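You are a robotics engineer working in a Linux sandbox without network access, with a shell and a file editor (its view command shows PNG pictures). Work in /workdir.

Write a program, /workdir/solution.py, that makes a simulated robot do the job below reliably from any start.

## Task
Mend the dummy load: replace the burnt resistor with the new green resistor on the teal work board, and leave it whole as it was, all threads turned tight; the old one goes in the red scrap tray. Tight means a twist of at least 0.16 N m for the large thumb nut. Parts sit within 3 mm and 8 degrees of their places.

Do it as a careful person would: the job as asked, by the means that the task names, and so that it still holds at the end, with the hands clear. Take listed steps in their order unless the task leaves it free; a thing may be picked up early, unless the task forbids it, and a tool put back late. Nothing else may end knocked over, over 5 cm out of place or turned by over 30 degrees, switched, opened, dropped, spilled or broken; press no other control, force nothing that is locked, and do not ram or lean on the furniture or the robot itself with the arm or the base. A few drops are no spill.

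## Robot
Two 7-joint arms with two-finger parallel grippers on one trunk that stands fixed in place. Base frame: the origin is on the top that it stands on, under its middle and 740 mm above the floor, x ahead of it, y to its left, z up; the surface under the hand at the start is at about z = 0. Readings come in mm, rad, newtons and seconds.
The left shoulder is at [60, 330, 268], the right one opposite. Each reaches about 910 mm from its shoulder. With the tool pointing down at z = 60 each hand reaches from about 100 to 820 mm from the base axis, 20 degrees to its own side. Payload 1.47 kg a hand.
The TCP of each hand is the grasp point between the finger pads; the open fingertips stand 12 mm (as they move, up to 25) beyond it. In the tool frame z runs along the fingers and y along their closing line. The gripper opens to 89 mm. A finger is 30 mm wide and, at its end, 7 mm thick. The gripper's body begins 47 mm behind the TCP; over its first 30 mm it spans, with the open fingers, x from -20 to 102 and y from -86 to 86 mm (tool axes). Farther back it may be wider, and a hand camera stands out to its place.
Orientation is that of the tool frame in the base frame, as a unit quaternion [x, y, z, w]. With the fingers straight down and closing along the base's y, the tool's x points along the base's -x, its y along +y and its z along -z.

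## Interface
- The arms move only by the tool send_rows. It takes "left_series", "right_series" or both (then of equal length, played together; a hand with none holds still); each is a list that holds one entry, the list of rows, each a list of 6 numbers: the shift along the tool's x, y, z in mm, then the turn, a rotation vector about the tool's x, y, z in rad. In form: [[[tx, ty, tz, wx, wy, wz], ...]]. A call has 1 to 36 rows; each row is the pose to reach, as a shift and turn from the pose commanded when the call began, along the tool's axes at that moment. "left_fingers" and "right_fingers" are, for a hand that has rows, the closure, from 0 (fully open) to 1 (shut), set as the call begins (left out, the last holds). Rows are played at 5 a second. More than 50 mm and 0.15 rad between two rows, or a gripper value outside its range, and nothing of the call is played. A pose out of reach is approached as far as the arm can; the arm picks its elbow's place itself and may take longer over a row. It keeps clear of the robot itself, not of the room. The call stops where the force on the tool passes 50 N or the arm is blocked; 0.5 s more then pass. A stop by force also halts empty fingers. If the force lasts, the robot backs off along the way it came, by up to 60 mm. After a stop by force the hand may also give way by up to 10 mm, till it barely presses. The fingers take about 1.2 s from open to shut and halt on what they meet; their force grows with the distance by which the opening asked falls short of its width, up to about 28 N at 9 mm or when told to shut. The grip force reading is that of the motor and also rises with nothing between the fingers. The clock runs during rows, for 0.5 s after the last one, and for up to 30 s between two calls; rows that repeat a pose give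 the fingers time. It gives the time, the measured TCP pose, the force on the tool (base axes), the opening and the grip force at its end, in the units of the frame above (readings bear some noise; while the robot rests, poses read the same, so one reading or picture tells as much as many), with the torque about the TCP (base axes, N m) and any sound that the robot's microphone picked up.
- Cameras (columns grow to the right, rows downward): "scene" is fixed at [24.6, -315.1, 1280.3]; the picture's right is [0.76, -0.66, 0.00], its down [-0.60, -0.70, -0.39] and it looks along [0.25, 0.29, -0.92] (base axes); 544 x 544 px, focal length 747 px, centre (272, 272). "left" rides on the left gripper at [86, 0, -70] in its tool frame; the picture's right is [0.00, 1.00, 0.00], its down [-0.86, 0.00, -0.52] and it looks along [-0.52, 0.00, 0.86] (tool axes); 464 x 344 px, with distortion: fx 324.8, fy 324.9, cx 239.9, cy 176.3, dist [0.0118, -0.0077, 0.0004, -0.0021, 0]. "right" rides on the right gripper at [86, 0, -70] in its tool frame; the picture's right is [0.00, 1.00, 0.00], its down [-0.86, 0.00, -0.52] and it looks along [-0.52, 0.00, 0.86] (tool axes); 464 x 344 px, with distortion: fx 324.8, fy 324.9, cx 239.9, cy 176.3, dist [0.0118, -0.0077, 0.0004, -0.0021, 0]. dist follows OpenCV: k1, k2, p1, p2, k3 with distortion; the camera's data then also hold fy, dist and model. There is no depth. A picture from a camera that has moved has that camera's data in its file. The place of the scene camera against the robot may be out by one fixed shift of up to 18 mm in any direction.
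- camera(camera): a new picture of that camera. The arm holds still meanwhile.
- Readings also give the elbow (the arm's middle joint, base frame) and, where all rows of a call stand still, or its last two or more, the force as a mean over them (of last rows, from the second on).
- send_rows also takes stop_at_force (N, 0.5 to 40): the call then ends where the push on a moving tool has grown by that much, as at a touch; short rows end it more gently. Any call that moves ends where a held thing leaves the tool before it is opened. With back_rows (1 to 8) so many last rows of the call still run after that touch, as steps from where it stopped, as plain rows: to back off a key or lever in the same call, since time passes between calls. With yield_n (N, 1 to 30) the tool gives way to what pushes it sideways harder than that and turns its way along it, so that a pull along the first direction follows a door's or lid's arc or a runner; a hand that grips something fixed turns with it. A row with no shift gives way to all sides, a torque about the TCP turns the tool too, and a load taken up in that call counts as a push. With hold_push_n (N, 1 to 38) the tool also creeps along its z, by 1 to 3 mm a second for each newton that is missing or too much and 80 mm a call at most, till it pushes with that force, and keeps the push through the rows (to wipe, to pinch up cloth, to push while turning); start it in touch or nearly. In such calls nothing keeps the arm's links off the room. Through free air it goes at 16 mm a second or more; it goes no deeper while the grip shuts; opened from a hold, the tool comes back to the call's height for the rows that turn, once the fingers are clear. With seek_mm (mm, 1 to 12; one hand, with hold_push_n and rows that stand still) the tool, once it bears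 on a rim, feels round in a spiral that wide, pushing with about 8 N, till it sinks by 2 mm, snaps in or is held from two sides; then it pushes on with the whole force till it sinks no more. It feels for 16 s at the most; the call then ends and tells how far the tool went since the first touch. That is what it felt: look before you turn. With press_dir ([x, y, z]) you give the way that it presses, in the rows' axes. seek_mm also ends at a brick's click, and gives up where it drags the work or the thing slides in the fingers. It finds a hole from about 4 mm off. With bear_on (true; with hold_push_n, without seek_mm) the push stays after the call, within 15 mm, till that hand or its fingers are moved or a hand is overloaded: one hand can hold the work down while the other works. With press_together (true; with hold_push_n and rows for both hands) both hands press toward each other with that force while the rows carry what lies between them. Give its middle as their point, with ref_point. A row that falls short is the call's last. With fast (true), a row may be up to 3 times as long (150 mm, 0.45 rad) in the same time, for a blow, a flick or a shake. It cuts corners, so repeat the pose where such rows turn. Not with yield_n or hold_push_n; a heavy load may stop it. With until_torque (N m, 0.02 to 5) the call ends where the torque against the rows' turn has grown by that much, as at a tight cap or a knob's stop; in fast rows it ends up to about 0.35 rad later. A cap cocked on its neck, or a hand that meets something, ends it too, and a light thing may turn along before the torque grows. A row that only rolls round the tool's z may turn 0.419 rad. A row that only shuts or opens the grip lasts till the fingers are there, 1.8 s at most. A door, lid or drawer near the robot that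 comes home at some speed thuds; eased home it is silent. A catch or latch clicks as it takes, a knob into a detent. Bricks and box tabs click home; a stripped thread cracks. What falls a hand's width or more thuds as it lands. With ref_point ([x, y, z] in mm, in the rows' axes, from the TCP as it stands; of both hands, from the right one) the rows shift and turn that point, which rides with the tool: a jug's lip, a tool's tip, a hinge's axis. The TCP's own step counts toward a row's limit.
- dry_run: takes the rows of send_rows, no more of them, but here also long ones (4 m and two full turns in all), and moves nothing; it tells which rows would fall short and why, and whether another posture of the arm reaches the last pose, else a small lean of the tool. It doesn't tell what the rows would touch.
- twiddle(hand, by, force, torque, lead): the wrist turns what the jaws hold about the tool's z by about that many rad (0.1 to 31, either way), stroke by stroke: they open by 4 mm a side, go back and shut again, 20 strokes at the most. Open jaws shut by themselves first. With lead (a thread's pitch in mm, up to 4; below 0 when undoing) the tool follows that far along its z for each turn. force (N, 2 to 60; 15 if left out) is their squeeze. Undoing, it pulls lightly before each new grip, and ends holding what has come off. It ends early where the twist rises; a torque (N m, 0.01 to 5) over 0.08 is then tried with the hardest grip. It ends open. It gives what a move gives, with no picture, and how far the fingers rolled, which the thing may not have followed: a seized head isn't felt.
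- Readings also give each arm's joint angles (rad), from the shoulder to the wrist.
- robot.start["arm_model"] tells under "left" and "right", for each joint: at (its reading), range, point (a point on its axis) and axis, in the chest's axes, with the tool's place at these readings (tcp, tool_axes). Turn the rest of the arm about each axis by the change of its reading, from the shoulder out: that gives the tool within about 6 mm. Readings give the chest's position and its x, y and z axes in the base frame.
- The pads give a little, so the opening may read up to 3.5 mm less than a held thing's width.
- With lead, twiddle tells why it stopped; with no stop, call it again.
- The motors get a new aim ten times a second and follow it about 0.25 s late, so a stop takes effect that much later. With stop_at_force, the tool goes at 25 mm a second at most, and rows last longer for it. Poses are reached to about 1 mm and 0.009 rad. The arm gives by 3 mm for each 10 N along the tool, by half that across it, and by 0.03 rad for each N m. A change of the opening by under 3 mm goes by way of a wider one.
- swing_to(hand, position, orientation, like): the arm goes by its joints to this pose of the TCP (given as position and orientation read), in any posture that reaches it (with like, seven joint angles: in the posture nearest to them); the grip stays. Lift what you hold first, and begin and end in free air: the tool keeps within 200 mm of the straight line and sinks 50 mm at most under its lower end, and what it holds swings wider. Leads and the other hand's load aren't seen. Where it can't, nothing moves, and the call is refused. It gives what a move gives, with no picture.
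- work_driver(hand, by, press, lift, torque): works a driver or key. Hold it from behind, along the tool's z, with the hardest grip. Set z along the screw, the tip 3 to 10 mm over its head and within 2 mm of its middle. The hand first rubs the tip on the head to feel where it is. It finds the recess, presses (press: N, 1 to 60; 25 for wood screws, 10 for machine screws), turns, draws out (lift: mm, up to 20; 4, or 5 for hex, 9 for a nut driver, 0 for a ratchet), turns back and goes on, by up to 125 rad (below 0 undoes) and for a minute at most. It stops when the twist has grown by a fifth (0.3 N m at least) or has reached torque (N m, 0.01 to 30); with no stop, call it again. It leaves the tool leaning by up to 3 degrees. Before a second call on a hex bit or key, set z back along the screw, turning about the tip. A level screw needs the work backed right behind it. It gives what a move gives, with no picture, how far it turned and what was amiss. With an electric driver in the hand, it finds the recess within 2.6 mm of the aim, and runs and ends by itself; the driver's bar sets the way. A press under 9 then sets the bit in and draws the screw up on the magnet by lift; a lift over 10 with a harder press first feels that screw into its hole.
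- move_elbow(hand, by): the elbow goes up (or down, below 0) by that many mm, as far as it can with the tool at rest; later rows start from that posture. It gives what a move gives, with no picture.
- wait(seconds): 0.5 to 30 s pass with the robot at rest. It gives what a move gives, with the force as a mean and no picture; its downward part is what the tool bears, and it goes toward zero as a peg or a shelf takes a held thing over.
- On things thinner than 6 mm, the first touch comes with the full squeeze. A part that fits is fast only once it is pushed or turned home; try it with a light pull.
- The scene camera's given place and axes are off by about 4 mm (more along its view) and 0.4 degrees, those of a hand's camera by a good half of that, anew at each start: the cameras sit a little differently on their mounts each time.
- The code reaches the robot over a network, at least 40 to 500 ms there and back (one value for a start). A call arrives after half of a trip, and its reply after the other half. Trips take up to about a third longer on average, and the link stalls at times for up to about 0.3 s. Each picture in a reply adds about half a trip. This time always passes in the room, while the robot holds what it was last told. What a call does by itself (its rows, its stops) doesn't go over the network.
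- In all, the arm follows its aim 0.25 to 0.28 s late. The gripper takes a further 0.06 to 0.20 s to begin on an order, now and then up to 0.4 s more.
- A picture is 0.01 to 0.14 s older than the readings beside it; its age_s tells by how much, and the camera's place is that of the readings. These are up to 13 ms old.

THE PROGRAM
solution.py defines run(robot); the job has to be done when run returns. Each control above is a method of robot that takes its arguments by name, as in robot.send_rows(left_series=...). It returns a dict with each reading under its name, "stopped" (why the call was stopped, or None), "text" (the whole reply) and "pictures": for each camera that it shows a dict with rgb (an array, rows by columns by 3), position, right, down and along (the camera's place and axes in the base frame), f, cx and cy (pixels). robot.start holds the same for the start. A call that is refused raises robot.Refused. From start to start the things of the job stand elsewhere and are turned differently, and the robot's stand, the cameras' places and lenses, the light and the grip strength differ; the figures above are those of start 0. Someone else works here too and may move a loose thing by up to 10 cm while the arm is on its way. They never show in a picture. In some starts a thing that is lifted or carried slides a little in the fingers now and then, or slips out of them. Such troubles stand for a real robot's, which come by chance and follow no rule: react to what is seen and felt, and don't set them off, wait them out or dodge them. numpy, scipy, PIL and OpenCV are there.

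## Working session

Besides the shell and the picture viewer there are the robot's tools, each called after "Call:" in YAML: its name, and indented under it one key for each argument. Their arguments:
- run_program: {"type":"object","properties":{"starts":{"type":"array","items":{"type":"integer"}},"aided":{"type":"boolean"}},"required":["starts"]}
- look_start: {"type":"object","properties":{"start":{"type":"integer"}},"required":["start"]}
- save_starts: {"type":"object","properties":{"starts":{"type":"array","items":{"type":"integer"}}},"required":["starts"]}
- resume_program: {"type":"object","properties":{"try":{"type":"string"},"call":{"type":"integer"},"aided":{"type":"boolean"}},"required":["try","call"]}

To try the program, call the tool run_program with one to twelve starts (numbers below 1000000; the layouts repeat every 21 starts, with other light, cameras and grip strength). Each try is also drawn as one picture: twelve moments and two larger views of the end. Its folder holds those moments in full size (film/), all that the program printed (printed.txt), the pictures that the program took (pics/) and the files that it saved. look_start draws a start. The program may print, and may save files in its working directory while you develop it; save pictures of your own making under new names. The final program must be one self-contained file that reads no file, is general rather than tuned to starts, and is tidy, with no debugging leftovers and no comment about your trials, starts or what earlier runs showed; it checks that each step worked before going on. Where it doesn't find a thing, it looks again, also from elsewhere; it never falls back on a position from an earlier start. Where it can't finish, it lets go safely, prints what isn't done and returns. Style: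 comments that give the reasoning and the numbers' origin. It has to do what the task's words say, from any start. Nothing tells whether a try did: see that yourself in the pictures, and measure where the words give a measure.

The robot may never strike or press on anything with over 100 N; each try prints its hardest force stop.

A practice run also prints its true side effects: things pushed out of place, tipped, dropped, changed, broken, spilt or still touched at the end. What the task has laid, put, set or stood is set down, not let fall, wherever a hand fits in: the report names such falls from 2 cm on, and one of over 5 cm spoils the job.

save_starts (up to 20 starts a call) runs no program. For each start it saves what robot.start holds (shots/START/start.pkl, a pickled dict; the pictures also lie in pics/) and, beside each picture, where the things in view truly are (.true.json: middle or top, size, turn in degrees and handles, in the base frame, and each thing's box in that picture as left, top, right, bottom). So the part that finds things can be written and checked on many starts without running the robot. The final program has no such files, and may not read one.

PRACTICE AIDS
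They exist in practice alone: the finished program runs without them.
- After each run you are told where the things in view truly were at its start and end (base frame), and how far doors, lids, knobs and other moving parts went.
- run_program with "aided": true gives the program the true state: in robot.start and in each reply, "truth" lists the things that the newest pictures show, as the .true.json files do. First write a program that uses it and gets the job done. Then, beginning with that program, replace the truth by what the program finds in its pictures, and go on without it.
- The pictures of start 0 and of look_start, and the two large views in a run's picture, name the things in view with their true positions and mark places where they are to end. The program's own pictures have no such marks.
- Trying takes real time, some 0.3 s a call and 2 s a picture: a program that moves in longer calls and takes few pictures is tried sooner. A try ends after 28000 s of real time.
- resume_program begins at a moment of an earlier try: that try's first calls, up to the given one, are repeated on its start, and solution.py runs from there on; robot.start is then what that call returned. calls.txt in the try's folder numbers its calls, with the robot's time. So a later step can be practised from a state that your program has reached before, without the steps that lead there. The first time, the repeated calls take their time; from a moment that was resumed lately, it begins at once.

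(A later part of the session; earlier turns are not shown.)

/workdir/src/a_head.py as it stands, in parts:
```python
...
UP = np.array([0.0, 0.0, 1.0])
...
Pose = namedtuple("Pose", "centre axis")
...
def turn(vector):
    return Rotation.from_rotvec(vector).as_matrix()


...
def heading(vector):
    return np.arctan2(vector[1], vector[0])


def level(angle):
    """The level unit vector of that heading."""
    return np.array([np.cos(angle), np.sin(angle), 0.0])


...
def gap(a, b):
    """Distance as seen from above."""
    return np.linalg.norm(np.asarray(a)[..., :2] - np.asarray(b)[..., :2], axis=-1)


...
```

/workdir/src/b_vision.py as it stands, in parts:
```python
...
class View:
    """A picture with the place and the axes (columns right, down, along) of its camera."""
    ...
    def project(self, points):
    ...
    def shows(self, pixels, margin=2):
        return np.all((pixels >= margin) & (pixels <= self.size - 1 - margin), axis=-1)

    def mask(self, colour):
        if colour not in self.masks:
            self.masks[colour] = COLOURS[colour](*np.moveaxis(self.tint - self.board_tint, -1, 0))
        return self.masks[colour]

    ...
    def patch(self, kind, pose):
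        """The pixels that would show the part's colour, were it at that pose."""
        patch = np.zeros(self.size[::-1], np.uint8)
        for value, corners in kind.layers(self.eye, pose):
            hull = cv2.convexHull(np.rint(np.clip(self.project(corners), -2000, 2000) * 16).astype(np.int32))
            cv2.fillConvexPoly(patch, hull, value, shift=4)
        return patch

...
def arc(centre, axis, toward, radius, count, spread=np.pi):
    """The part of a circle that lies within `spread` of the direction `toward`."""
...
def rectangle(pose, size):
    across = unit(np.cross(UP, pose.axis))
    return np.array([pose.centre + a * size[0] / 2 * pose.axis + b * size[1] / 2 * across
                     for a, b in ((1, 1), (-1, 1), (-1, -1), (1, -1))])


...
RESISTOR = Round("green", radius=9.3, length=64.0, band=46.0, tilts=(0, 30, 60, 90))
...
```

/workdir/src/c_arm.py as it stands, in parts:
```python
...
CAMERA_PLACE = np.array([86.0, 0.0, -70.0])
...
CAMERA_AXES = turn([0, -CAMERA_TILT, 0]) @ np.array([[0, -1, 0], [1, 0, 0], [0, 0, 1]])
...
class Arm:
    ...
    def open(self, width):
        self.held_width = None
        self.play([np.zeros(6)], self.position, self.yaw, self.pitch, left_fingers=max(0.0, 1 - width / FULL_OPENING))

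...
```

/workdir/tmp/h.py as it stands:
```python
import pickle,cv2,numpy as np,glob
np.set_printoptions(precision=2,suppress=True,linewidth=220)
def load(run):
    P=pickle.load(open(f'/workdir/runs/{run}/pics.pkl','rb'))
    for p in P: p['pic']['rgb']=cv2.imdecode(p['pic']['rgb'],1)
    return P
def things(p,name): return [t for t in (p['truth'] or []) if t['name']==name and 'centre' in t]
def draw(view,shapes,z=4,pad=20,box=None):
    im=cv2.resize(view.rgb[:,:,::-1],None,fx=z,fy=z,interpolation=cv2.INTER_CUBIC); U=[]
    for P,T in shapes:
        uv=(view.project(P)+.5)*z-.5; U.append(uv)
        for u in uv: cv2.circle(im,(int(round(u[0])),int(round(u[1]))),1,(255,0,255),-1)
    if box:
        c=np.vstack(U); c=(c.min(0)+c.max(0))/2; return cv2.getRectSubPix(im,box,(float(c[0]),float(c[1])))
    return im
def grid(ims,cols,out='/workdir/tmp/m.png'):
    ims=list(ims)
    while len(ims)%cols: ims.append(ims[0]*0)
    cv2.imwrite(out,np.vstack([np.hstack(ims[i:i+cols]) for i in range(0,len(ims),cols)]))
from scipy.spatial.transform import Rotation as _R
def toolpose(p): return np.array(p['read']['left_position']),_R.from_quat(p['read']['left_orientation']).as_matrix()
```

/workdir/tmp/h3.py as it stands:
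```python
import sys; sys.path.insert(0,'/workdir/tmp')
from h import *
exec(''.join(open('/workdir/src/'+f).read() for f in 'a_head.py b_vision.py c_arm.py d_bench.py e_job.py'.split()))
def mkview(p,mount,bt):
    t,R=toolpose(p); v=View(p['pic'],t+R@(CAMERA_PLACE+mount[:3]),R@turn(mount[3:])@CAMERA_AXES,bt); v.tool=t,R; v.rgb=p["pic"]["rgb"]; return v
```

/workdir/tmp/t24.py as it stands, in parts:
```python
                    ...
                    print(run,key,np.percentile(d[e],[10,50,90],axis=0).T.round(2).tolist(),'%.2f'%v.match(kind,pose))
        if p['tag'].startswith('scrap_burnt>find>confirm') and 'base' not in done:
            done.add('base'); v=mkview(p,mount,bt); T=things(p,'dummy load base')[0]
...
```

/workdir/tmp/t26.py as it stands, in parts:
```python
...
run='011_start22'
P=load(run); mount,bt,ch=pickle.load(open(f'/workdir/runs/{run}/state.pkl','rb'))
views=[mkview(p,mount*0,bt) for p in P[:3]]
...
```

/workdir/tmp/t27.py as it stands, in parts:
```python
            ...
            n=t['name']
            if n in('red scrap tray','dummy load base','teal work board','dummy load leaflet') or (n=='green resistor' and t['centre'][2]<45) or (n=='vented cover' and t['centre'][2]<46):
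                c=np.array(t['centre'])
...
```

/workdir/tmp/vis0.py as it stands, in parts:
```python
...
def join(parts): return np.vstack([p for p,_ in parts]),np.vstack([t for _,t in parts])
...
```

View /workdir/tmp/m.png

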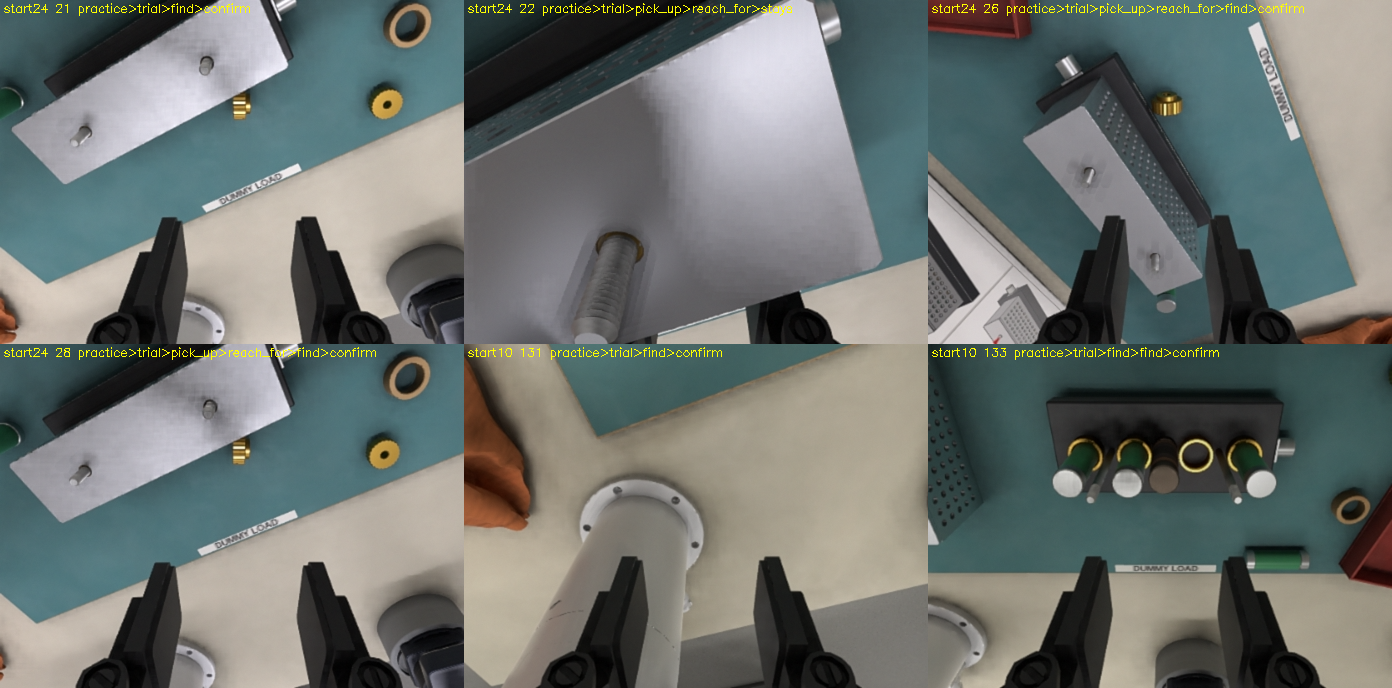

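```bash
cd /workdir/tmp; cat > t28.py <<'E'
from h3 import *
for run in ('015_start30','013_start27'):
    P=load(run); print(run)
    for i,p in enumerate(P):
        if i%(7 if len(P)>100 else 9)==0 or (run=='015_start30' and i in(33,34,35,36,121)):
            r=p['read']; t,R=toolpose(p); print(i,t.round(),'yaw %.0f pitch %.0f'%(np.degrees(heading(R[:,0])),np.degrees(np.arcsin(R[2,0]))),np.array(r['left_joint angles']).round(1),np.array(r['left_elbow']).round())
P=load('015_start24'); mount,bt,ch=pickle.load(open('/workdir/runs/015_start24/state.pkl','rb'))
p=P[21]; v=View(p['pic'],CAMERA_PLACE+mount[:3],turn(mount[3:])@CAMERA_AXES,bt)
print('width',p['read']['left_width'])
dark=(v.lab[...,0]<22)
for z in range(26,-50,-4):
    ys=np.arange(-90,0,0.5); pts=np.c_[np.full(len(ys),15.),ys,np.full(len(ys),z)]; uv=v.project(pts); ok=v.shows(uv,0)
    c,r=np.rint(uv[ok]).astype(int).T; d=dark[r,c]
    print(z,(ys[ok][d].min(),ys[ok][d].max()) if d.any() else None,end='; ')
E
python3 t28.py; python3 - <<'E'
import pickle
s=pickle.load(open('/workdir/shots/0/start.pkl','rb'))
m=s['arm_model']['left']
for k in m: print(k,m[k])
E
```

```text
015_start30
0 [326. 193. 345.] yaw -0 pitch 31 [ 0.4 -1.1  0.2  2.6 -0.1  1.1  0.5] [-159.  402.  456.]
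7 [369.  38. 175.] yaw -178 pitch 0 [ 0.2 -0.1  0.6  2.3  0.1  0.9 -2.4] [ 73. 299. 566.]
14 [364.  -5. 131.] yaw -48 pitch -0 [-1.5 -0.1  2.3  2.2  0.1  0.8 -0.1] [ 97. 259. 553.]
21 [274. -60. 215.] yaw -163 pitch -0 [-0.4  0.9  1.8  2.1 -0.9  1.5 -1.1] [290. 365. 450.]
28 [451.   3.  58.] yaw 5 pitch 0 [-0.2  0.6  1.   2.  -0.7  0.9  1.3] [262. 329. 486.]
33 [407.  47. 216.] yaw -5 pitch 0 [-1.1  0.3  1.8  2.1 -0.3  1.1  0.8] [139. 367. 554.]
34 [408.  47. 216.] yaw -120 pitch 0 [-0.8  0.8  1.8  2.1 -0.8  1.3 -0.8] [229. 434. 490.]
35 [508.  20. 214.] yaw -52 pitch 0 [-0.4  0.6  1.3  1.7 -0.6  1.3  0.1] [244. 354. 502.]
36 [507.  20.  63.] yaw -169 pitch 0 [-0.4  1.1  1.3  1.8 -1.1  1.2 -1.7] [323. 392. 394.]
42 [504.  32.  62.] yaw -69 pitch 60 [-0.6  1.   0.8  2.4 -0.9 -0.4 -0.5] [296. 458. 396.]
49 [509.  22. 212.] yaw -167 pitch -0 [-0.1  0.4  0.8  1.8 -0.3  1.2 -2.1] [200. 309. 528.]
56 [464. -89.  42.] yaw -79 pitch -30 [ 0.8  1.   0.1  1.  -0.3  1.6 -0.4] [241. 118. 370.]
63 [362.  38. 216.] yaw -0 pitch 0 [ 0.5 -0.2  0.3  2.2  0.1  1.   0.7] [ 59. 316. 565.]
70 [432.  96. 111.] yaw -10 pitch 0 [ 0.6  0.1 -0.   2.3  0.   0.7  0.4] [122. 292. 555.]
77 [514. 141. 214.] yaw -146 pitch 0 [ 1.2  0.1 -0.8  2.   0.1  1.1 -2.2] [121. 276. 554.]
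84 [376. -93.  36.] yaw -89 pitch -0 [ 1.5  0.6 -0.6  2.   0.5  0.7 -0.9] [106. 140. 493.]
91 [365.  36. 213.] yaw -0 pitch 0 [ 1.6 -0.2 -0.8  2.2 -0.2  1.1  0.9] [100. 354. 563.]
98 [377. -92.  64.] yaw -91 pitch 0 [ 1.6  0.5 -0.7  2.   0.5  0.8 -1. ] [ 96. 152. 502.]
105 [464.  54. 218.] yaw -2 pitch 0 [ 2.5 -0.3 -1.8  2.  -0.3  1.1  0.8] [160. 342. 547.]
112 [378. -92.  37.] yaw -92 pitch -0 [ 3.1 -1.  -2.   1.9 -1.1  1.1 -0. ] [313. 303. 416.]
119 [ 283. -134.  237.] yaw -41 pitch 1 [ 3.1 -0.7 -1.6  1.8 -0.8  1.4  0.9] [264. 294. 482.]
121 [ 299. -134.  234.] yaw -47 pitch 1 [ 3.1 -0.8 -1.6  1.8 -0.8  1.4  0.8] [275. 296. 475.]
013_start27
0 [325. 202. 345.] yaw 0 pitch 31 [ 0.4 -1.1  0.2  2.7 -0.1  1.1  0.5] [-161.  401.  452.]
9 [364.  80. 154.] yaw -40 pitch 0 [-0.2 -0.2  0.8  2.4  0.2  0.9 -0.2] [ 38. 285. 562.]
18 [364.  36. 214.] yaw -0 pitch -0 [-1.   0.6  1.9  2.2 -0.6  1.2  1.2] [180. 411. 523.]
27 [ 440. -169.  215.] yaw -90 pitch 0 [ 0.2  0.9  1.2  1.3 -0.8  1.5 -0.2] [285. 226. 436.]
36 [364.  13. 218.] yaw -90 pitch -0 [-0.7  0.8  1.8  2.1 -0.8  1.3 -0.2] [241. 419. 485.]
45 [380. 228. 215.] yaw 1 pitch -0 [-1.6  0.9  2.2  2.4 -0.7  1.4  1. ] [ 95. 542. 473.]
54 [451.  48. 216.] yaw -2 pitch -0 [-0.7  0.5  1.6  2.  -0.6  1.2  1. ] [201. 390. 519.]
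63 [452. -11.  60.] yaw 4 pitch 0 [-0.2  0.7  1.   2.  -0.8  0.9  1.3] [273. 330. 477.]
72 [365.  -7. 215.] yaw -48 pitch 0 [-0.7  0.4  1.7  2.1 -0.5  1.2  0.4] [177. 370. 535.]
width 42.1
26 None; 22 None; 18 (np.float64(-28.0), np.float64(-21.0)); 14 (np.float64(-28.0), np.float64(-21.5)); 10 (np.float64(-28.0), np.float64(-21.5)); 6 (np.float64(-28.0), np.float64(-21.0)); 2 (np.float64(-31.5), np.float64(-21.0)); -2 (np.float64(-31.5), np.float64(-21.0)); -6 (np.float64(-31.5), np.float64(-20.5)); -10 (np.float64(-31.5), np.float64(-21.0)); -14 (np.float64(-31.5), np.float64(-20.0)); -18 (np.float64(-31.5), np.float64(-18.0)); -22 (np.float64(-60.0), np.float64(-16.0)); -26 (np.float64(-36.5), np.float64(-16.0)); -30 None; -34 None; -38 None; -42 None; -46 None; at [1.06256, -0.55973, -0.40282, 2.08532, -0.20979, 1.57882, -2.4274]
range [[-3.05433, 3.05433], [-2.02458, 2.05949], [-3.05433, 3.05433], [-0.05236, 3.15905], [-3.05433, 3.05433], [-1.65806, 3.10669], [-3.05433, 3.05433]]
point [[60.0, 330.0, 0.0], [60.0, 330.0, 0.0], [-15.7, 465.9, 248.3], [22.2, 440.1, 274.0], [291.1, 228.4, 352.5], [291.1, 228.4, 352.5], [348.5, 178.6, 255.5]]
axis [[0.0, 0.0, -1.0], [0.8736, 0.4866, 0.0], [0.2584, -0.4638, -0.8474], [0.642, 0.7379, -0.2081], [-0.7555, 0.655, -0.008], [0.6551, 0.7556, 0.0001], [0.0, -0.0001, 1.0]]
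slides [False, False, False, False, False, False, False]
tcp [348.5, 178.6, 105.7]
tool_axes [[-1.0, 0.0, 0.0], [0.0, 1.0, 0.0001], [0.0, 0.0001, -1.0]]
```

```bash
cd /workdir/tmp; cat > t29.py <<'E'
from h3 import *
import os
ims=[];rows=[]
for run in sorted(glob.glob('/workdir/runs/015_*'))+sorted(glob.glob('/workdir/runs/013_*')):
    run=os.path.basename(run); P=load(run); mount,bt,ch=pickle.load(open(f'/workdir/runs/{run}/state.pkl','rb'))
    A=[];C=[];B=[];T=[];n=0
    for i,p in enumerate(P):
        ts=things(p,'burnt resistor')
        if not ts or 'confirm' not in p['tag'] or p['read']['left_width']<30: continue
        t=ts[0]; v=mkview(p,mount,bt); c=np.array(t['centre'],float)
        if t['tilt'] not in (0,180) : 
            continue
        if c[2]>60: continue
        if gap(c,v.tool[0])>40: continue
        pose=Pose(c,UP); d=v.tint-bt
        body=cv2.erode(v.patch(RESISTOR,pose),np.ones((5,5),np.uint8))>0
        if c[2]>43: body&=~v.mask('red')
        cap=np.zeros(body.shape,np.uint8); cv2.fillConvexPoly(cap,np.rint(v.project(arc(c+32*UP,UP,level(0),6,12)[0])).astype(np.int32),1)
        A.append(d[body]); C.append(d[cap>0]); n+=1
    for i,p in enumerate(P):
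        if 'scrap_burnt>find' in p['tag']:
            v=mkview(p,mount,bt); t=things(p,'dummy load base')[0]; c=np.array(t['centre'],float)+[22,8,0]; c[2]=33
            m=np.zeros(v.size[::-1],np.uint8); cv2.fillConvexPoly(m,np.rint(v.project(rectangle(Pose(c+[6,0,0],level(np.pi/2)),(160,12)))).astype(np.int32),1); B.append((v.tint-bt)[m>0])
    f=lambda X:' '.join('%5.2f..%5.2f'%tuple(np.percentile(x,[8,92])) for x in (X[:,0],X[:,1],X[:,0]-X[:,1],X[:,2]))
    if A and B: print(run,n,'body',f(np.vstack(A)),'| cap',f(np.vstack(C)),'| base',f(np.vstack(B)))
E
python3 t29.py
```

```text
015_start10 3 body  0.52.. 0.69 -0.17..-0.03  0.56.. 0.85 -1.95..-1.37 | cap  0.46.. 0.48 -0.14..-0.12  0.59.. 0.61 -0.29.. 0.02 | base  0.35.. 0.37 -0.00.. 0.02  0.34.. 0.36 -0.78..-0.46
015_start23 2 body  0.52.. 0.71 -0.21..-0.06  0.61.. 0.89 -2.17..-1.47 | cap  0.46.. 0.48 -0.15..-0.13  0.59.. 0.62 -0.52..-0.12 | base  0.35.. 0.37 -0.01.. 0.02  0.34.. 0.36 -0.81..-0.50
015_start24 2 body  0.52.. 0.71 -0.19..-0.03  0.58.. 0.88 -1.97..-1.37 | cap  0.46.. 0.47 -0.13..-0.12  0.59.. 0.60  0.01.. 0.05 | base  0.35.. 0.36 -0.00.. 0.02  0.33.. 0.36 -0.96..-0.56
015_start25 3 body  0.45.. 0.68 -0.21..-0.09  0.56.. 0.87 -2.00..-1.48 | cap  0.46.. 0.47 -0.14..-0.12  0.59.. 0.61 -0.38..-0.05 | base  0.35.. 0.37 -0.01.. 0.01  0.35.. 0.37 -0.89..-0.54
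015_start28 7 body  0.40.. 0.68 -0.18..-0.03  0.44.. 0.85 -1.88..-0.96 | cap  0.46.. 0.47 -0.14..-0.13  0.59.. 0.60 -0.28.. 0.06 | base  0.35.. 0.36 -0.00.. 0.01  0.34.. 0.36 -0.83..-0.52
015_start30 2 body  0.49.. 0.68 -0.18..-0.06  0.57.. 0.84 -2.03..-1.44 | cap  0.46.. 0.47 -0.14..-0.13  0.59.. 0.61 -0.41..-0.22 | base  0.34.. 0.36 -0.01.. 0.02  0.34.. 0.36 -0.88..-0.61
013_start10 4 body  0.50.. 0.69 -0.19..-0.03  0.55.. 0.86 -2.05..-1.36 | cap  0.46.. 0.48 -0.14..-0.12  0.59.. 0.62 -0.51.. 0.00 | base  0.35.. 0.37 -0.00.. 0.02  0.34.. 0.36 -0.90..-0.46
013_start22 4 body  0.53.. 0.69 -0.19..-0.04  0.58.. 0.88 -2.01..-1.38 | cap  0.46.. 0.47 -0.14..-0.12  0.59.. 0.61 -0.26..-0.08 | base  0.34.. 0.36  0.00.. 0.02  0.33.. 0.35 -0.92..-0.52
013_start24 4 body  0.53.. 0.71 -0.20..-0.04  0.59.. 0.89 -2.14..-1.42 | cap  0.46.. 0.47 -0.14..-0.13  0.60.. 0.60 -0.27..-0.20 | base  0.35.. 0.36  0.00.. 0.02  0.33.. 0.35 -0.85..-0.48
013_start27 4 body  0.50.. 0.70 -0.18..-0.02  0.55.. 0.86 -2.00..-1.30 | cap  0.46.. 0.47 -0.13..-0.12  0.59.. 0.60 -0.26.. 0.04 | base  0.34.. 0.36  0.00.. 0.02  0.33.. 0.35 -0.88..-0.51
```

```bash
cd /workdir/tmp; cat > t30.py <<'E'
from h3 import *
import os
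for run in sorted(glob.glob('/workdir/runs/01[135]_*')):
    run=os.path.basename(run); P=load(run); mount,bt,ch=pickle.load(open(f'/workdir/runs/{run}/state.pkl','rb'))
    for i,p in enumerate(P):
        ts=things(p,'burnt resistor')
        if 'scrap_burnt>find' in p['tag'] and ts:
            v=mkview(p,mount,bt); c=np.array(ts[0]['centre'],float); d=v.tint-bt
            uv=np.rint(v.project(arc(c+32*UP,UP,level(0),5,12)[0])).astype(int); X=d[uv[:,1],uv[:,0]]
            tab=d[v.mask('table')]
            print(run,'cap',np.median(X,0),'table',np.percentile(tab[:,2],[2,10,50]) if len(tab) else None); break
E
python3 t30.py
```

```text
011_start10 cap [ 0.47 -0.13 -0.18] table [-0.21  0.12  0.39]
011_start22 cap [ 0.47 -0.13 -0.2 ] table [-0.2   0.13  0.38]
011_start23 cap [ 0.47 -0.13  0.  ] table [-0.2   0.4   0.55]
011_start24 cap [ 0.47 -0.13 -0.12] table [-0.11  0.3   0.4 ]
011_start25 cap [ 0.47 -0.13 -0.18] table [-0.2   0.08  0.37]
011_start26 cap [ 0.47 -0.13 -0.1 ] table [-0.17  0.19  0.45]
011_start28 cap [ 0.47 -0.13 -0.09] table [-0.17  0.07  0.36]
011_start30 cap [ 0.47 -0.13 -0.03] table [-0.21  0.19  0.54]
011_start32 cap [ 0.47 -0.13 -0.16] table [-0.21  0.09  0.37]
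011_start33 cap [ 0.47 -0.13 -0.07] table [-0.09  0.32  0.45]
011_start37 cap [ 0.47 -0.13 -0.07] table [-0.08  0.26  0.4 ]
013_start10 cap [ 0.47 -0.13 -0.03] table [-0.23  0.15  0.54]
013_start22 cap [ 0.47 -0.13 -0.22] table [-0.22  0.06  0.33]
013_start24 cap [ 0.47 -0.13 -0.17] table [-0.16  0.25  0.34]
013_start27 cap [ 0.46 -0.13  0.04] table [-0.18  0.22  0.54]
013_start37 cap [ 0.46 -0.13  0.15] table [-0.12  0.15  0.48]
015_start10 cap [ 0.47 -0.13 -0.07] table [-0.21  0.1   0.39]
015_start23 cap [ 0.47 -0.13 -0.13] table [-0.13  0.3   0.42]
015_start24 cap [ 0.47 -0.13 -0.18] table [-0.14  0.26  0.36]
015_start25 cap [ 0.47 -0.13  0.03] table [-0.19  0.18  0.52]
015_start28 cap [ 0.47 -0.13 -0.11] table [-0.15  0.18  0.43]
015_start30 cap [ 0.47 -0.13 -0.15] table [-0.16  0.21  0.49]
```

```bash
cd /workdir && ls && wc -l src/* && cat build.sh && cat src/a_head.py
```

```text
build.sh
pics
runs
shots
solution.py
src
src_v1
start0
tmp
   82 src/a_head.py
  415 src/b_vision.py
  213 src/c_arm.py
  444 src/d_bench.py
  334 src/e_job.py
   54 src/x_drop.py
    9 src/x_dry.py
   34 src/x_reach.py
   72 src/z_dev.py
 1657 total
#!/bin/bash
# build.sh [extra files in src]
cd /workdir/src; cat a_head.py b_vision.py c_arm.py d_bench.py e_job.py "$@" > ../solution.py; python3 -c "
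import ast;ast.parse(open('/workdir/solution.py').read())" && wc -l ../solution.py
"""Mend the dummy load: swap its burnt resistor for the new one and close it up again.

The left arm does the work, guided by its own camera; the right one is parked.
    1. Survey the board, and calibrate the hand camera on the load's two thumb nuts.
    2. Undo both nuts, lift off the cover, and lay them on free spots of the board.
    3. Tell the burnt resistor by its colour, pull it, and stand it in the scrap tray.
    4. Plug in the new one, put the cover back, run both nuts down and tighten them.
Things get moved and grips can slip, so every part is looked at again until the fingers shut on
it, is measured in the hand before it is put anywhere, and is sought anew if it is lost.

Units are mm, rad, N and N m; places are in the base frame. Sizes and heights were measured on
the parts; where the parts stand is always taken from the pictures.
"""
import contextlib
import functools
import itertools
from collections import namedtuple

import cv2
import numpy as np
from scipy.optimize import least_squares
from scipy.spatial.transform import Rotation

UP = np.array([0.0, 0.0, 1.0])

# Heights above the table top.
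BOARD_TOP = 9.0
TRAY_FLOOR = 13.0
BASE_TOP = 33.0       # the load's black base: resistors and cover stand on it
SOCKET_RIM = 45.0
COVER_TOP = 103.0
STUD_TIP = 119.0

# The load's plan: offsets along its length from its middle.
BASE_SIZE = (180.0, 76.0)
PLUG = 16.0           # stands out at one end
STUDS = (-43.0, 43.0)
SOCKETS = (-62.0, -24.0, 24.0, 62.0)
THREAD_LENGTH = 6.0   # a nut rises this far before it comes off, by 1 mm a turn
PITCH = 1.0

# A part's middle, and its axis (round parts) or its long direction (oblong ones).
Pose = namedtuple("Pose", "centre axis")


class Setback(Exception):
    """A part did not get where it should; another go may do it."""


class Trouble(Exception):
    """A step cannot be finished."""


def turn(vector):
    return Rotation.from_rotvec(vector).as_matrix()


def unit(vector):
    return vector / np.maximum(np.linalg.norm(vector, axis=-1, keepdims=True), 1e-9)


def heading(vector):
    return np.arctan2(vector[1], vector[0])


def level(angle):
    """The level unit vector of that heading."""
    return np.array([np.cos(angle), np.sin(angle), 0.0])


def at_height(point, z):
    return np.array([point[0], point[1], z], float)


def gap(a, b):
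    """Distance as seen from above."""
    return np.linalg.norm(np.asarray(a)[..., :2] - np.asarray(b)[..., :2], axis=-1)


def wrap(angle):
    return (angle + np.pi) % (2 * np.pi) - np.pi
```

```bash
cd /workdir && cat src/b_vision.py
```

```text
# ---------------------------------------------------------------------------------------------
# Pictures
# ---------------------------------------------------------------------------------------------

def tints(rgb):
    """log(R/G), log(B/G) and log G of each pixel. Light and colour cast only shift these."""
    log = np.log(cv2.GaussianBlur(np.asarray(rgb, np.float32), (0, 0), 1.0) + 4)
    return np.dstack([log[..., 0] - log[..., 1], log[..., 2] - log[..., 1], log[..., 1]])


def teal(tint):
    """The board under any light: about (-0.37, 0); green cloth has far less blue."""
    return (tint[..., 0] < -0.2) & (np.abs(tint[..., 1]) < 0.17)


# Tests on the tints less the board's own. In these terms the table reads (0.41, -0.11), bare metal
# and the black base (0.35, 0), brass (0.59, -0.83), the tray (1.1, -0.07), the burnt resistor's
# brown caps (0.46, -0.14), and a good resistor (-0.4, -0.3), or a third of that in deep shade.
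# Brass pales in glare, so its bound slants; that keeps out tan.
COLOURS = {
    "board": lambda r, b, light: (np.abs(r) < 0.14) & (np.abs(b) < 0.1),
    "table": lambda r, b, light: (np.abs(r - 0.41) < 0.08) & (np.abs(b + 0.12) < 0.06) & (light > -0.3),
    "brass": lambda r, b, light: (r > 0.2) & (b < -0.3) & (b < 0.3 - 1.4 * r),
    "green": lambda r, b, light: (r < 0.05) & (r + 2 * b < -0.22),
    "red": lambda r, b, light: (r > 0.75) & (b > -0.3),
    "silver": lambda r, b, light: (np.abs(r - 0.35) < 0.1) & (np.abs(b) < 0.055) & (light > -0.45),
    "black": lambda r, b, light: (np.abs(r - 0.36) < 0.08) & (np.abs(b) < 0.07) & (light < -0.2),
    "brown": lambda r, b, light: (r > 0.41) & (r < 0.8) & (b > -0.35) & (b < -0.03) & (light < 0.15),
    "burnt": lambda r, b, light: (r > 0.2) & (r < 0.75) & (b > -0.33) & (b < 0.05) & (light < 0.15),
}


class View:
    """A picture with the place and the axes (columns right, down, along) of its camera."""

    def __init__(self, picture, eye, axes, board_tint=None):
        self.eye, self.axes = eye, axes
        self.focal = np.array([picture["f"], picture.get("fy", picture["f"])], float)
        self.middle = np.array([picture["cx"], picture["cy"]], float)
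        self.dist = np.array(picture.get("dist", np.zeros(5)), float)
        rgb = np.asarray(picture["rgb"])
        self.size = np.array(rgb.shape[1::-1])
        self.lab = cv2.GaussianBlur(cv2.cvtColor(rgb.astype(np.float32) / 255, cv2.COLOR_RGB2Lab), (0, 0), 0.7)
        self.tint = tints(rgb)
        self.board_tint = board_tint
        self.masks = {}

    def project(self, points):
        local = (np.asarray(points, float) - self.eye) @ self.axes
        x, y = np.moveaxis(local[..., :2] / np.maximum(local[..., 2:], 1), -1, 0)
        k1, k2, p1, p2, k3 = self.dist
        r2 = x * x + y * y
        near = r2 < 1.5  # the lens model only holds inside the picture
        radial = k1 * r2 + k2 * r2 ** 2 + k3 * r2 ** 3
        dx = x * radial + 2 * p1 * x * y + p2 * (r2 + 2 * x * x)
        dy = y * radial + 2 * p2 * x * y + p1 * (r2 + 2 * y * y)
        return np.stack([x + near * dx, y + near * dy], -1) * self.focal + self.middle

    def on_level(self, pixels, z):
        """Where the rays of these pixels meet the level z."""
        pixels = np.asarray(pixels, float)
        flat = ((pixels - self.middle) / self.focal).reshape(-1, 1, 2)
        flat = cv2.undistortPoints(flat, np.eye(3), self.dist)[:, 0]
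        rays = np.c_[flat, np.ones(len(flat))] @ self.axes.T
        return (self.eye + rays * (z - self.eye[2]) / rays[:, 2:]).reshape(pixels.shape[:-1] + (3,))

    def shows(self, pixels, margin=2):
        return np.all((pixels >= margin) & (pixels <= self.size - 1 - margin), axis=-1)

    def mask(self, colour):
        if colour not in self.masks:
            self.masks[colour] = COLOURS[colour](*np.moveaxis(self.tint - self.board_tint, -1, 0))
        return self.masks[colour]

    def has(self, colour, points):
        """Which of these points are in the picture and show that colour."""
        pixels = self.project(points)
        column, row = np.moveaxis(np.clip(np.rint(pixels), 0, self.size - 1).astype(int), -1, 0)
        return self.mask(colour)[row, column] & self.shows(pixels)

    def blobs(self, colour, thinnest):
        """Outlines of the patches of a colour, with strands under `thinnest` pixels cut off."""
        kernel = cv2.getStructuringElement(cv2.MORPH_ELLIPSE, (thinnest, thinnest))
        mask = cv2.morphologyEx(self.mask(colour).astype(np.uint8), cv2.MORPH_OPEN, kernel)
        outlines, _ = cv2.findContours(mask, cv2.RETR_EXTERNAL, cv2.CHAIN_APPROX_SIMPLE)
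        return [outline for outline in outlines if cv2.contourArea(outline) > 25]

    def patch(self, kind, pose):
        """The pixels that would show the part's colour, were it at that pose."""
        patch = np.zeros(self.size[::-1], np.uint8)
        for value, corners in kind.layers(self.eye, pose):
            hull = cv2.convexHull(np.rint(np.clip(self.project(corners), -2000, 2000) * 16).astype(np.int32))
            cv2.fillConvexPoly(patch, hull, value, shift=4)
        return patch

    def match(self, kind, pose):
        """0 to 1: how well the part's colour fills its outline at that pose, and ends there."""
        body = self.patch(kind, pose)
        area = np.count_nonzero(body)
        if area < 25:
            return 0.0
        rim = 2 * int(0.15 * np.sqrt(area) + 1) + 1
        mask = self.mask(kind.colour)
        inside = np.count_nonzero(mask & (body > 0))
        around = np.count_nonzero(mask & (cv2.dilate(body, np.ones((rim, rim), np.uint8)) > body))
        return inside / (area + around)

    def edges(self, points, tangents, reach):
        """For each point of an outline the colour edge within `reach` pixels across it.

        Returns the edges' pixels, the directions searched, and weights from the contrast.
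        """
        pixels = self.project(points)
        along = unit(self.project(points + 0.1 * tangents) - pixels)
        across = along[:, ::-1] * [1, -1]
        steps = np.arange(-reach - 1, reach + 1.01, 0.5)
        profile = 0
        for side in (-1, 0, 1):
            where = (pixels + side * along)[:, None] + steps[:, None] * across[:, None]
            profile = profile + cv2.remap(self.lab, where.astype(np.float32), None, cv2.INTER_LINEAR,
                                          borderMode=cv2.BORDER_REPLICATE) / 3
        slope = np.linalg.norm(profile[:, 2:] - profile[:, :-2], axis=-1)
        before, here, after, steps = slope[:, :-2], slope[:, 1:-1], slope[:, 2:], steps[2:-2]
        peak = (here >= before) & (here > after)
        best = np.arange(len(peak)), np.argmax(peak * np.sqrt(here) * np.exp(-0.5 * (steps / reach) ** 2), 1)
        a, b, c = before[best], here[best], after[best]
        offset = steps[best[1]] + 0.25 * np.clip((a - c) / np.minimum(a - 2 * b + c, -1e-6), -2, 2)
        # Grain alone makes slopes of about 1 Lab unit a pixel; from 5 on an edge is certain.
        weight = np.clip((b - 1) / 4, 0, 1) * peak[best] * self.shows(pixels, reach / 2 + 2)
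        return pixels + offset[:, None] * across, across, weight


def centroid(shape):
    moments = cv2.moments(shape)
    return np.array([moments["m10"], moments["m01"]]) / max(moments["m00"], 1e-9)


def fit(view, outline, pose, shift, tilt=(0, 0, 0), frame=np.eye(3), reaches=(8, 6, 4, 3, 2, 2)):
    """Move a pose until outline(eye, pose) lies on the picture's edges.

    shift (mm) and tilt (degrees) say how far it may be off along and about the axes of `frame`.
    Returns the pose and the share of the outline that found an edge within a pixel.
    """
    slack = np.r_[shift, np.radians(tilt)]
    free = np.diag(slack)[:, slack > 0]

    def posed(x):
        change = free @ x
        return Pose(pose.centre + frame @ change[:3], turn(frame @ change[3:]) @ pose.axis)

    def drawn(x):
        points, tangents = zip(*outline(view.eye, posed(x)))
        return np.vstack(points), np.vstack(tangents)

    x = np.zeros(free.shape[1])
    for reach in reaches:
        points, tangents = drawn(x)
        edge, across, weight = view.edges(points, tangents, reach)
        miss = np.sum((view.project(points) - edge) * across, 1)
        moved = [np.sum((view.project(drawn(x + 1e-3 * e)[0]) - edge) * across, 1) for e in np.eye(len(x))]
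        jacobian = (np.array(moved) - miss).T / 1e-3
        step = np.zeros(len(x))
        for _ in range(8):  # Gauss-Newton, with less and less weight on edges that disagree
            trust = weight / (1 + ((miss + jacobian @ step) / (reach / 4)) ** 2)
            step = np.linalg.solve(jacobian.T @ (trust[:, None] * jacobian) + np.eye(len(x)),
                                   -jacobian.T @ (trust * miss) - x)
        x = x + step
    seen = view.shows(edge) & tangents.any(1)
    return posed(x), np.sum(seen & (weight > 0.3) & (np.abs(miss + jacobian @ step) < 1)) / max(seen.sum(), 1)


# ---------------------------------------------------------------------------------------------
# Shapes. An outline is a list of (points, tangents); a hidden point has no tangent.
# ---------------------------------------------------------------------------------------------

def segment(a, b, count):
    return a + (np.arange(count)[:, None] + 0.5) / count * (b - a), np.tile(unit(b - a), (count, 1))


def arc(centre, axis, toward, radius, count, spread=np.pi):
    """The part of a circle that lies within `spread` of the direction `toward`."""
    u = toward + [1e-6, 2e-6, 3e-6]
    u = unit(u - axis * (u @ axis))
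    v = np.cross(axis, u)
    angle = (2 * (np.arange(count)[:, None] + 0.5) / count - 1) * spread
    return centre + radius * (np.cos(angle) * u + np.sin(angle) * v), np.cos(angle) * v - np.sin(angle) * u


def rectangle(pose, size):
    across = unit(np.cross(UP, pose.axis))
    return np.array([pose.centre + a * size[0] / 2 * pose.axis + b * size[1] / 2 * across
                     for a, b in ((1, 1), (-1, 1), (-1, -1), (1, -1))])


def sides(pose, size):
    corners = rectangle(pose, size)
    return [segment(corners[i - 1], corners[i], int(size[1 - i % 2] / 5)) for i in range(4)]


class Round:
    """A cylinder whose middle `band` mm are coloured. It may come to rest at `tilts` degrees."""

    thinnest = 3
    reversible = True  # it looks the same from both ends

    def __init__(self, colour, radius, length, band=None, tilts=()):
        self.colour, self.radius, self.length, self.tilts = colour, radius, length, tilts
        self.band = band or length
        self.stand = self.height(UP)

    def height(self, axis):
        """Of its middle over what it rests on."""
        return self.radius * np.hypot(axis[0], axis[1]) + self.length / 2 * abs(axis[2])

    def plan(self, axis):
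        """Its length and width as seen from above."""
        return self.length * np.hypot(axis[0], axis[1]) + 2 * self.radius * abs(axis[2]), 2 * self.radius

    def rests(self, long_way):
        """Its axis in each way that it may rest, given the long way of its patch."""
        return [turn(np.radians(tilt) * level(heading(long_way) + eighth * np.pi / 4)) @ UP
                for tilt in self.tilts for eighth in range(8 if tilt % 180 else 1)]

    def layers(self, eye, pose):
        """The coloured band, and the nearer end cap that hides some of it."""
        axis = pose.axis if (eye - pose.centre) @ pose.axis > 0 else -pose.axis
        ring = arc(pose.centre, axis, np.ones(3), self.radius, 20)[0]
        far, near, end = (ring + offset / 2 * axis for offset in (-self.band, self.band, self.length))
        layers = [(1, np.vstack([far, near]))]
        return layers + [(0, np.vstack([near, end]))] if self.band < self.length else layers

    def outline(self, eye, pose):
        toward = eye - pose.centre
        axis = pose.axis if toward @ pose.axis > 0 else -pose.axis
        aside = toward - axis * (toward @ axis)
        spread = np.arccos(min(0.99, self.radius / np.linalg.norm(aside + 1e-6)))  # of the side in view
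        near, far = pose.centre + axis * self.length / 2, pose.centre - axis * self.length / 2
        lines = [arc(near, axis, aside, self.radius, 36), arc(far, axis, aside, self.radius, 14, spread)]
        for sign in (-1, 1):
            flank = turn(sign * spread * axis) @ unit(aside) * self.radius
            lines.append(segment(far + flank, near + flank, max(2, int(self.length / 5))))
            if self.band < self.length:
                lines.append(arc(pose.centre + sign * self.band / 2 * axis, axis, aside, self.radius, 14, spread))
        return lines


class Nut(Round):
    """A knurled disc, by which it is seen and held, with a narrow collar below it."""

    reversible = False
    BORE = 3.65
    COLLAR = Round("brass", radius=8.0, length=4.8)
    COLLAR_DROP = 7.0  # from the disc's middle to the collar's

    def height(self, axis):
        return max(super().height(axis), self.COLLAR.height(axis) + self.COLLAR_DROP * axis[2])

    def collar(self, pose):
        return Pose(pose.centre - self.COLLAR_DROP * pose.axis, pose.axis)

    def layers(self, eye, pose):
        return super().layers(eye, pose) + self.COLLAR.layers(eye, self.collar(pose))

    def outline(self, eye, pose):
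        centre, axis = pose
        from_above = (eye - centre) @ axis > 0
        mouth = centre + axis * (self.length / 2 if from_above else -self.stand)
        lines = super().outline(eye, pose) + [arc(mouth, axis, eye - centre, self.BORE, 16)]
        underside = centre - axis * self.length / 2
        for points, tangents in self.COLLAR.outline(eye, self.collar(pose)):
            rays = eye - points
            crossing = points + rays * ((underside - points) @ axis / (rays @ axis))[:, None]
            behind_disc = from_above & (np.linalg.norm(crossing - underside, axis=1) < self.radius + 1)
            lines.append((points, tangents * ~behind_disc[:, None]))
        return lines


class Oblong:
    """A box whose top, and whose sides down to `depth`, are coloured. The pose is its top's."""

    thinnest = 9
    reversible = True

    def __init__(self, colour, size, stand, depth=0.0, holes=()):
        self.colour, self.size, self.stand, self.depth, self.holes = colour, size, stand, depth, holes

    def height(self, axis):
        return self.stand

    def plan(self, axis):
        return self.size

    def rests(self, long_way):
        return [long_way]

    def layers(self, eye, pose):
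        top = rectangle(pose, self.size)
        return [(1, np.vstack([top, top - self.depth * UP]))]

    def outline(self, eye, pose):
        normal = np.cross(pose.axis, unit(np.cross(UP, pose.axis)))
        holes = [arc(pose.centre + offset * pose.axis, normal, pose.axis, 3.75, 16) for offset in self.holes]
        return sides(pose, self.size) + holes


class OpenLoad(Oblong):
    """The black base, known best by its four brass sockets and the caps above them."""

    def circles(self, pose, offset):
        centre = pose.centre + offset * pose.axis
        return [arc(at_height(centre, SOCKET_RIM), UP, pose.axis, 13.5, 24),
                arc(centre + RESISTOR.length * UP, UP, pose.axis, RESISTOR.radius, 24)]

    def layers(self, eye, pose):
        hidden = [(0, np.vstack([points for points, _ in self.circles(pose, offset)])) for offset in SOCKETS]
        return super().layers(eye, pose) + hidden

    def outline(self, eye, pose):
        return [circle for offset in SOCKETS for circle in self.circles(pose, offset)]


# At 47 degrees a nut rests on the edges of disc and collar; a resistor may lean on something.
NUT = Nut("brass", radius=12.5, length=9.2, tilts=(0, 47, 90, 180))
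RESISTOR = Round("green", radius=9.3, length=64.0, band=46.0, tilts=(0, 30, 60, 90))
BURNT = Round("burnt", radius=9.3, length=64.0, tilts=RESISTOR.tilts)
COVER = Oblong("silver", size=(164.0, 46.0), stand=70.0, holes=STUDS)  # its sides only mirror the board
TRAY = Oblong("red", size=(110.0, 84.0), stand=26.0, depth=26.0)
SHUT_LOAD = Oblong("silver", COVER.size, stand=COVER_TOP - BOARD_TOP)
OPEN_LOAD = OpenLoad("black", BASE_SIZE, stand=BASE_TOP - BOARD_TOP, depth=BASE_TOP - BOARD_TOP)


def sightings(view, kind, floors, may_rest=lambda place, floor: True):
    """Poses that would explain the patches of the kind's colour, the best match first.

    Each patch is tried on each of the floors (heights), in each way that the part can rest.
    """
    found = []
    for blob in view.blobs(kind.colour, kind.thinnest):
        for floor in floors:
            plan = view.on_level(blob[:, 0], floor + kind.stand)[:, :2].astype(np.float32)
            _, (length, width), angle = cv2.minAreaRect(plan)
            for axis in kind.rests(level(np.radians(angle + 90 * (width > length)))):
                seen = view.on_level(centroid(blob), floor + kind.height(axis))
                pose = Pose(seen, axis)
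                if not may_rest(seen, floor):
                    continue
                # A patch's centroid is not the part's middle, least of all at the picture's
                # edge: shift the pose until its own patch has the centroid that is seen.
                for _ in range(6):
                    patch = view.patch(kind, pose)
                    if not 0.3 < cv2.contourArea(blob) / max(np.count_nonzero(patch), 1) < 1.8:
                        break
                    pose = Pose(pose.centre + seen - view.on_level(centroid(patch), seen[2]), axis)
                else:
                    found.append((view.match(kind, pose), pose))
    return [pose for match, pose in sorted(found, key=lambda entry: -entry[0]) if match > 0.45]


class Chart:
    """The board and what stands on and round it, as heights on a grid."""

    CELL = 4.0
    LOW, TALL = 30.0, 150.0  # heights assumed for unknown things on the board and beside it

    def __init__(self, views, middle):
        self.corner = at_height(middle - [340, 460, 0], BOARD_TOP)
        rows, columns = np.mgrid[:171, :231]
        points = self.corner + self.CELL * np.dstack([rows, columns, 0 * rows])
        board, table = (np.any([view.has(colour, points) for view in views], 0) for colour in ("board", "table"))
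        kernel = np.ones((5, 5), np.uint8)  # thinner strips are edges and shadows
        outlines, _ = cv2.findContours(cv2.morphologyEx(board.astype(np.uint8), cv2.MORPH_OPEN, kernel),
                                       cv2.RETR_EXTERNAL, cv2.CHAIN_APPROX_SIMPLE)
        if not outlines:
            raise Trouble("the teal board is not in sight")
        hull = cv2.convexHull(max(outlines, key=cv2.contourArea))
        self.board = cv2.fillConvexPoly(np.zeros(board.shape, np.uint8), hull, 1) > 0
        self.middle = points[self.board].mean(0)
        self.places = points[::3, ::3][self.board[::3, ::3]] * [1, 1, 0]
        beside = cv2.morphologyEx((~table & ~self.board).astype(np.uint8), cv2.MORPH_OPEN, kernel)
        self.clutter = np.where(self.board, self.LOW * ~board, self.TALL * beside)

    def cell(self, points):
        index = np.rint((np.asarray(points)[..., :2] - self.corner[:2]) / self.CELL).astype(int)
        return tuple(np.moveaxis(np.clip(index, 0, np.array(self.board.shape) - 1), -1, 0))

    def area(self, pose, size):
        corners = np.array(self.cell(rectangle(pose, size))[::-1], np.int32).T.copy()
        return cv2.fillConvexPoly(np.zeros(self.board.shape, np.uint8), corners, 1) > 0

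    def explain(self, pose, size):
        """A known thing, and the strip of board or table that it hides, is no clutter."""
        self.clutter[self.area(pose, np.add(size, 30))] = 0
        self.clutter[self.area(pose, np.add(size, 80)) & ~self.board] = 0

    def room(self, blocks):
        """A function that tells how far points are sideways from anything higher (below 0: in it).

        blocks: known things as (pose, size, top); later ones are drawn over earlier ones.
        The table counts as 1 mm high, so that points below that have to stay on the board.
        """
        heights = 1.0 * ~self.board
        for pose, size, top in blocks:
            heights[self.area(pose, size)] = top
        heights = np.maximum(heights, self.clutter)
        tops = np.unique(heights)
        clear, inside = (np.array([cv2.distanceTransform(mask.astype(np.uint8), cv2.DIST_L2, 5) for mask in masks])
                         for masks in (heights <= tops[:, None, None], heights > tops[:, None, None]))
        distances = np.clip(clear - inside, -50, 50) * self.CELL

        def least(points):
            layer = np.searchsorted(tops[1:], points[..., 2])
            return distances[(layer, *self.cell(points))].min(-1)

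        return least
```

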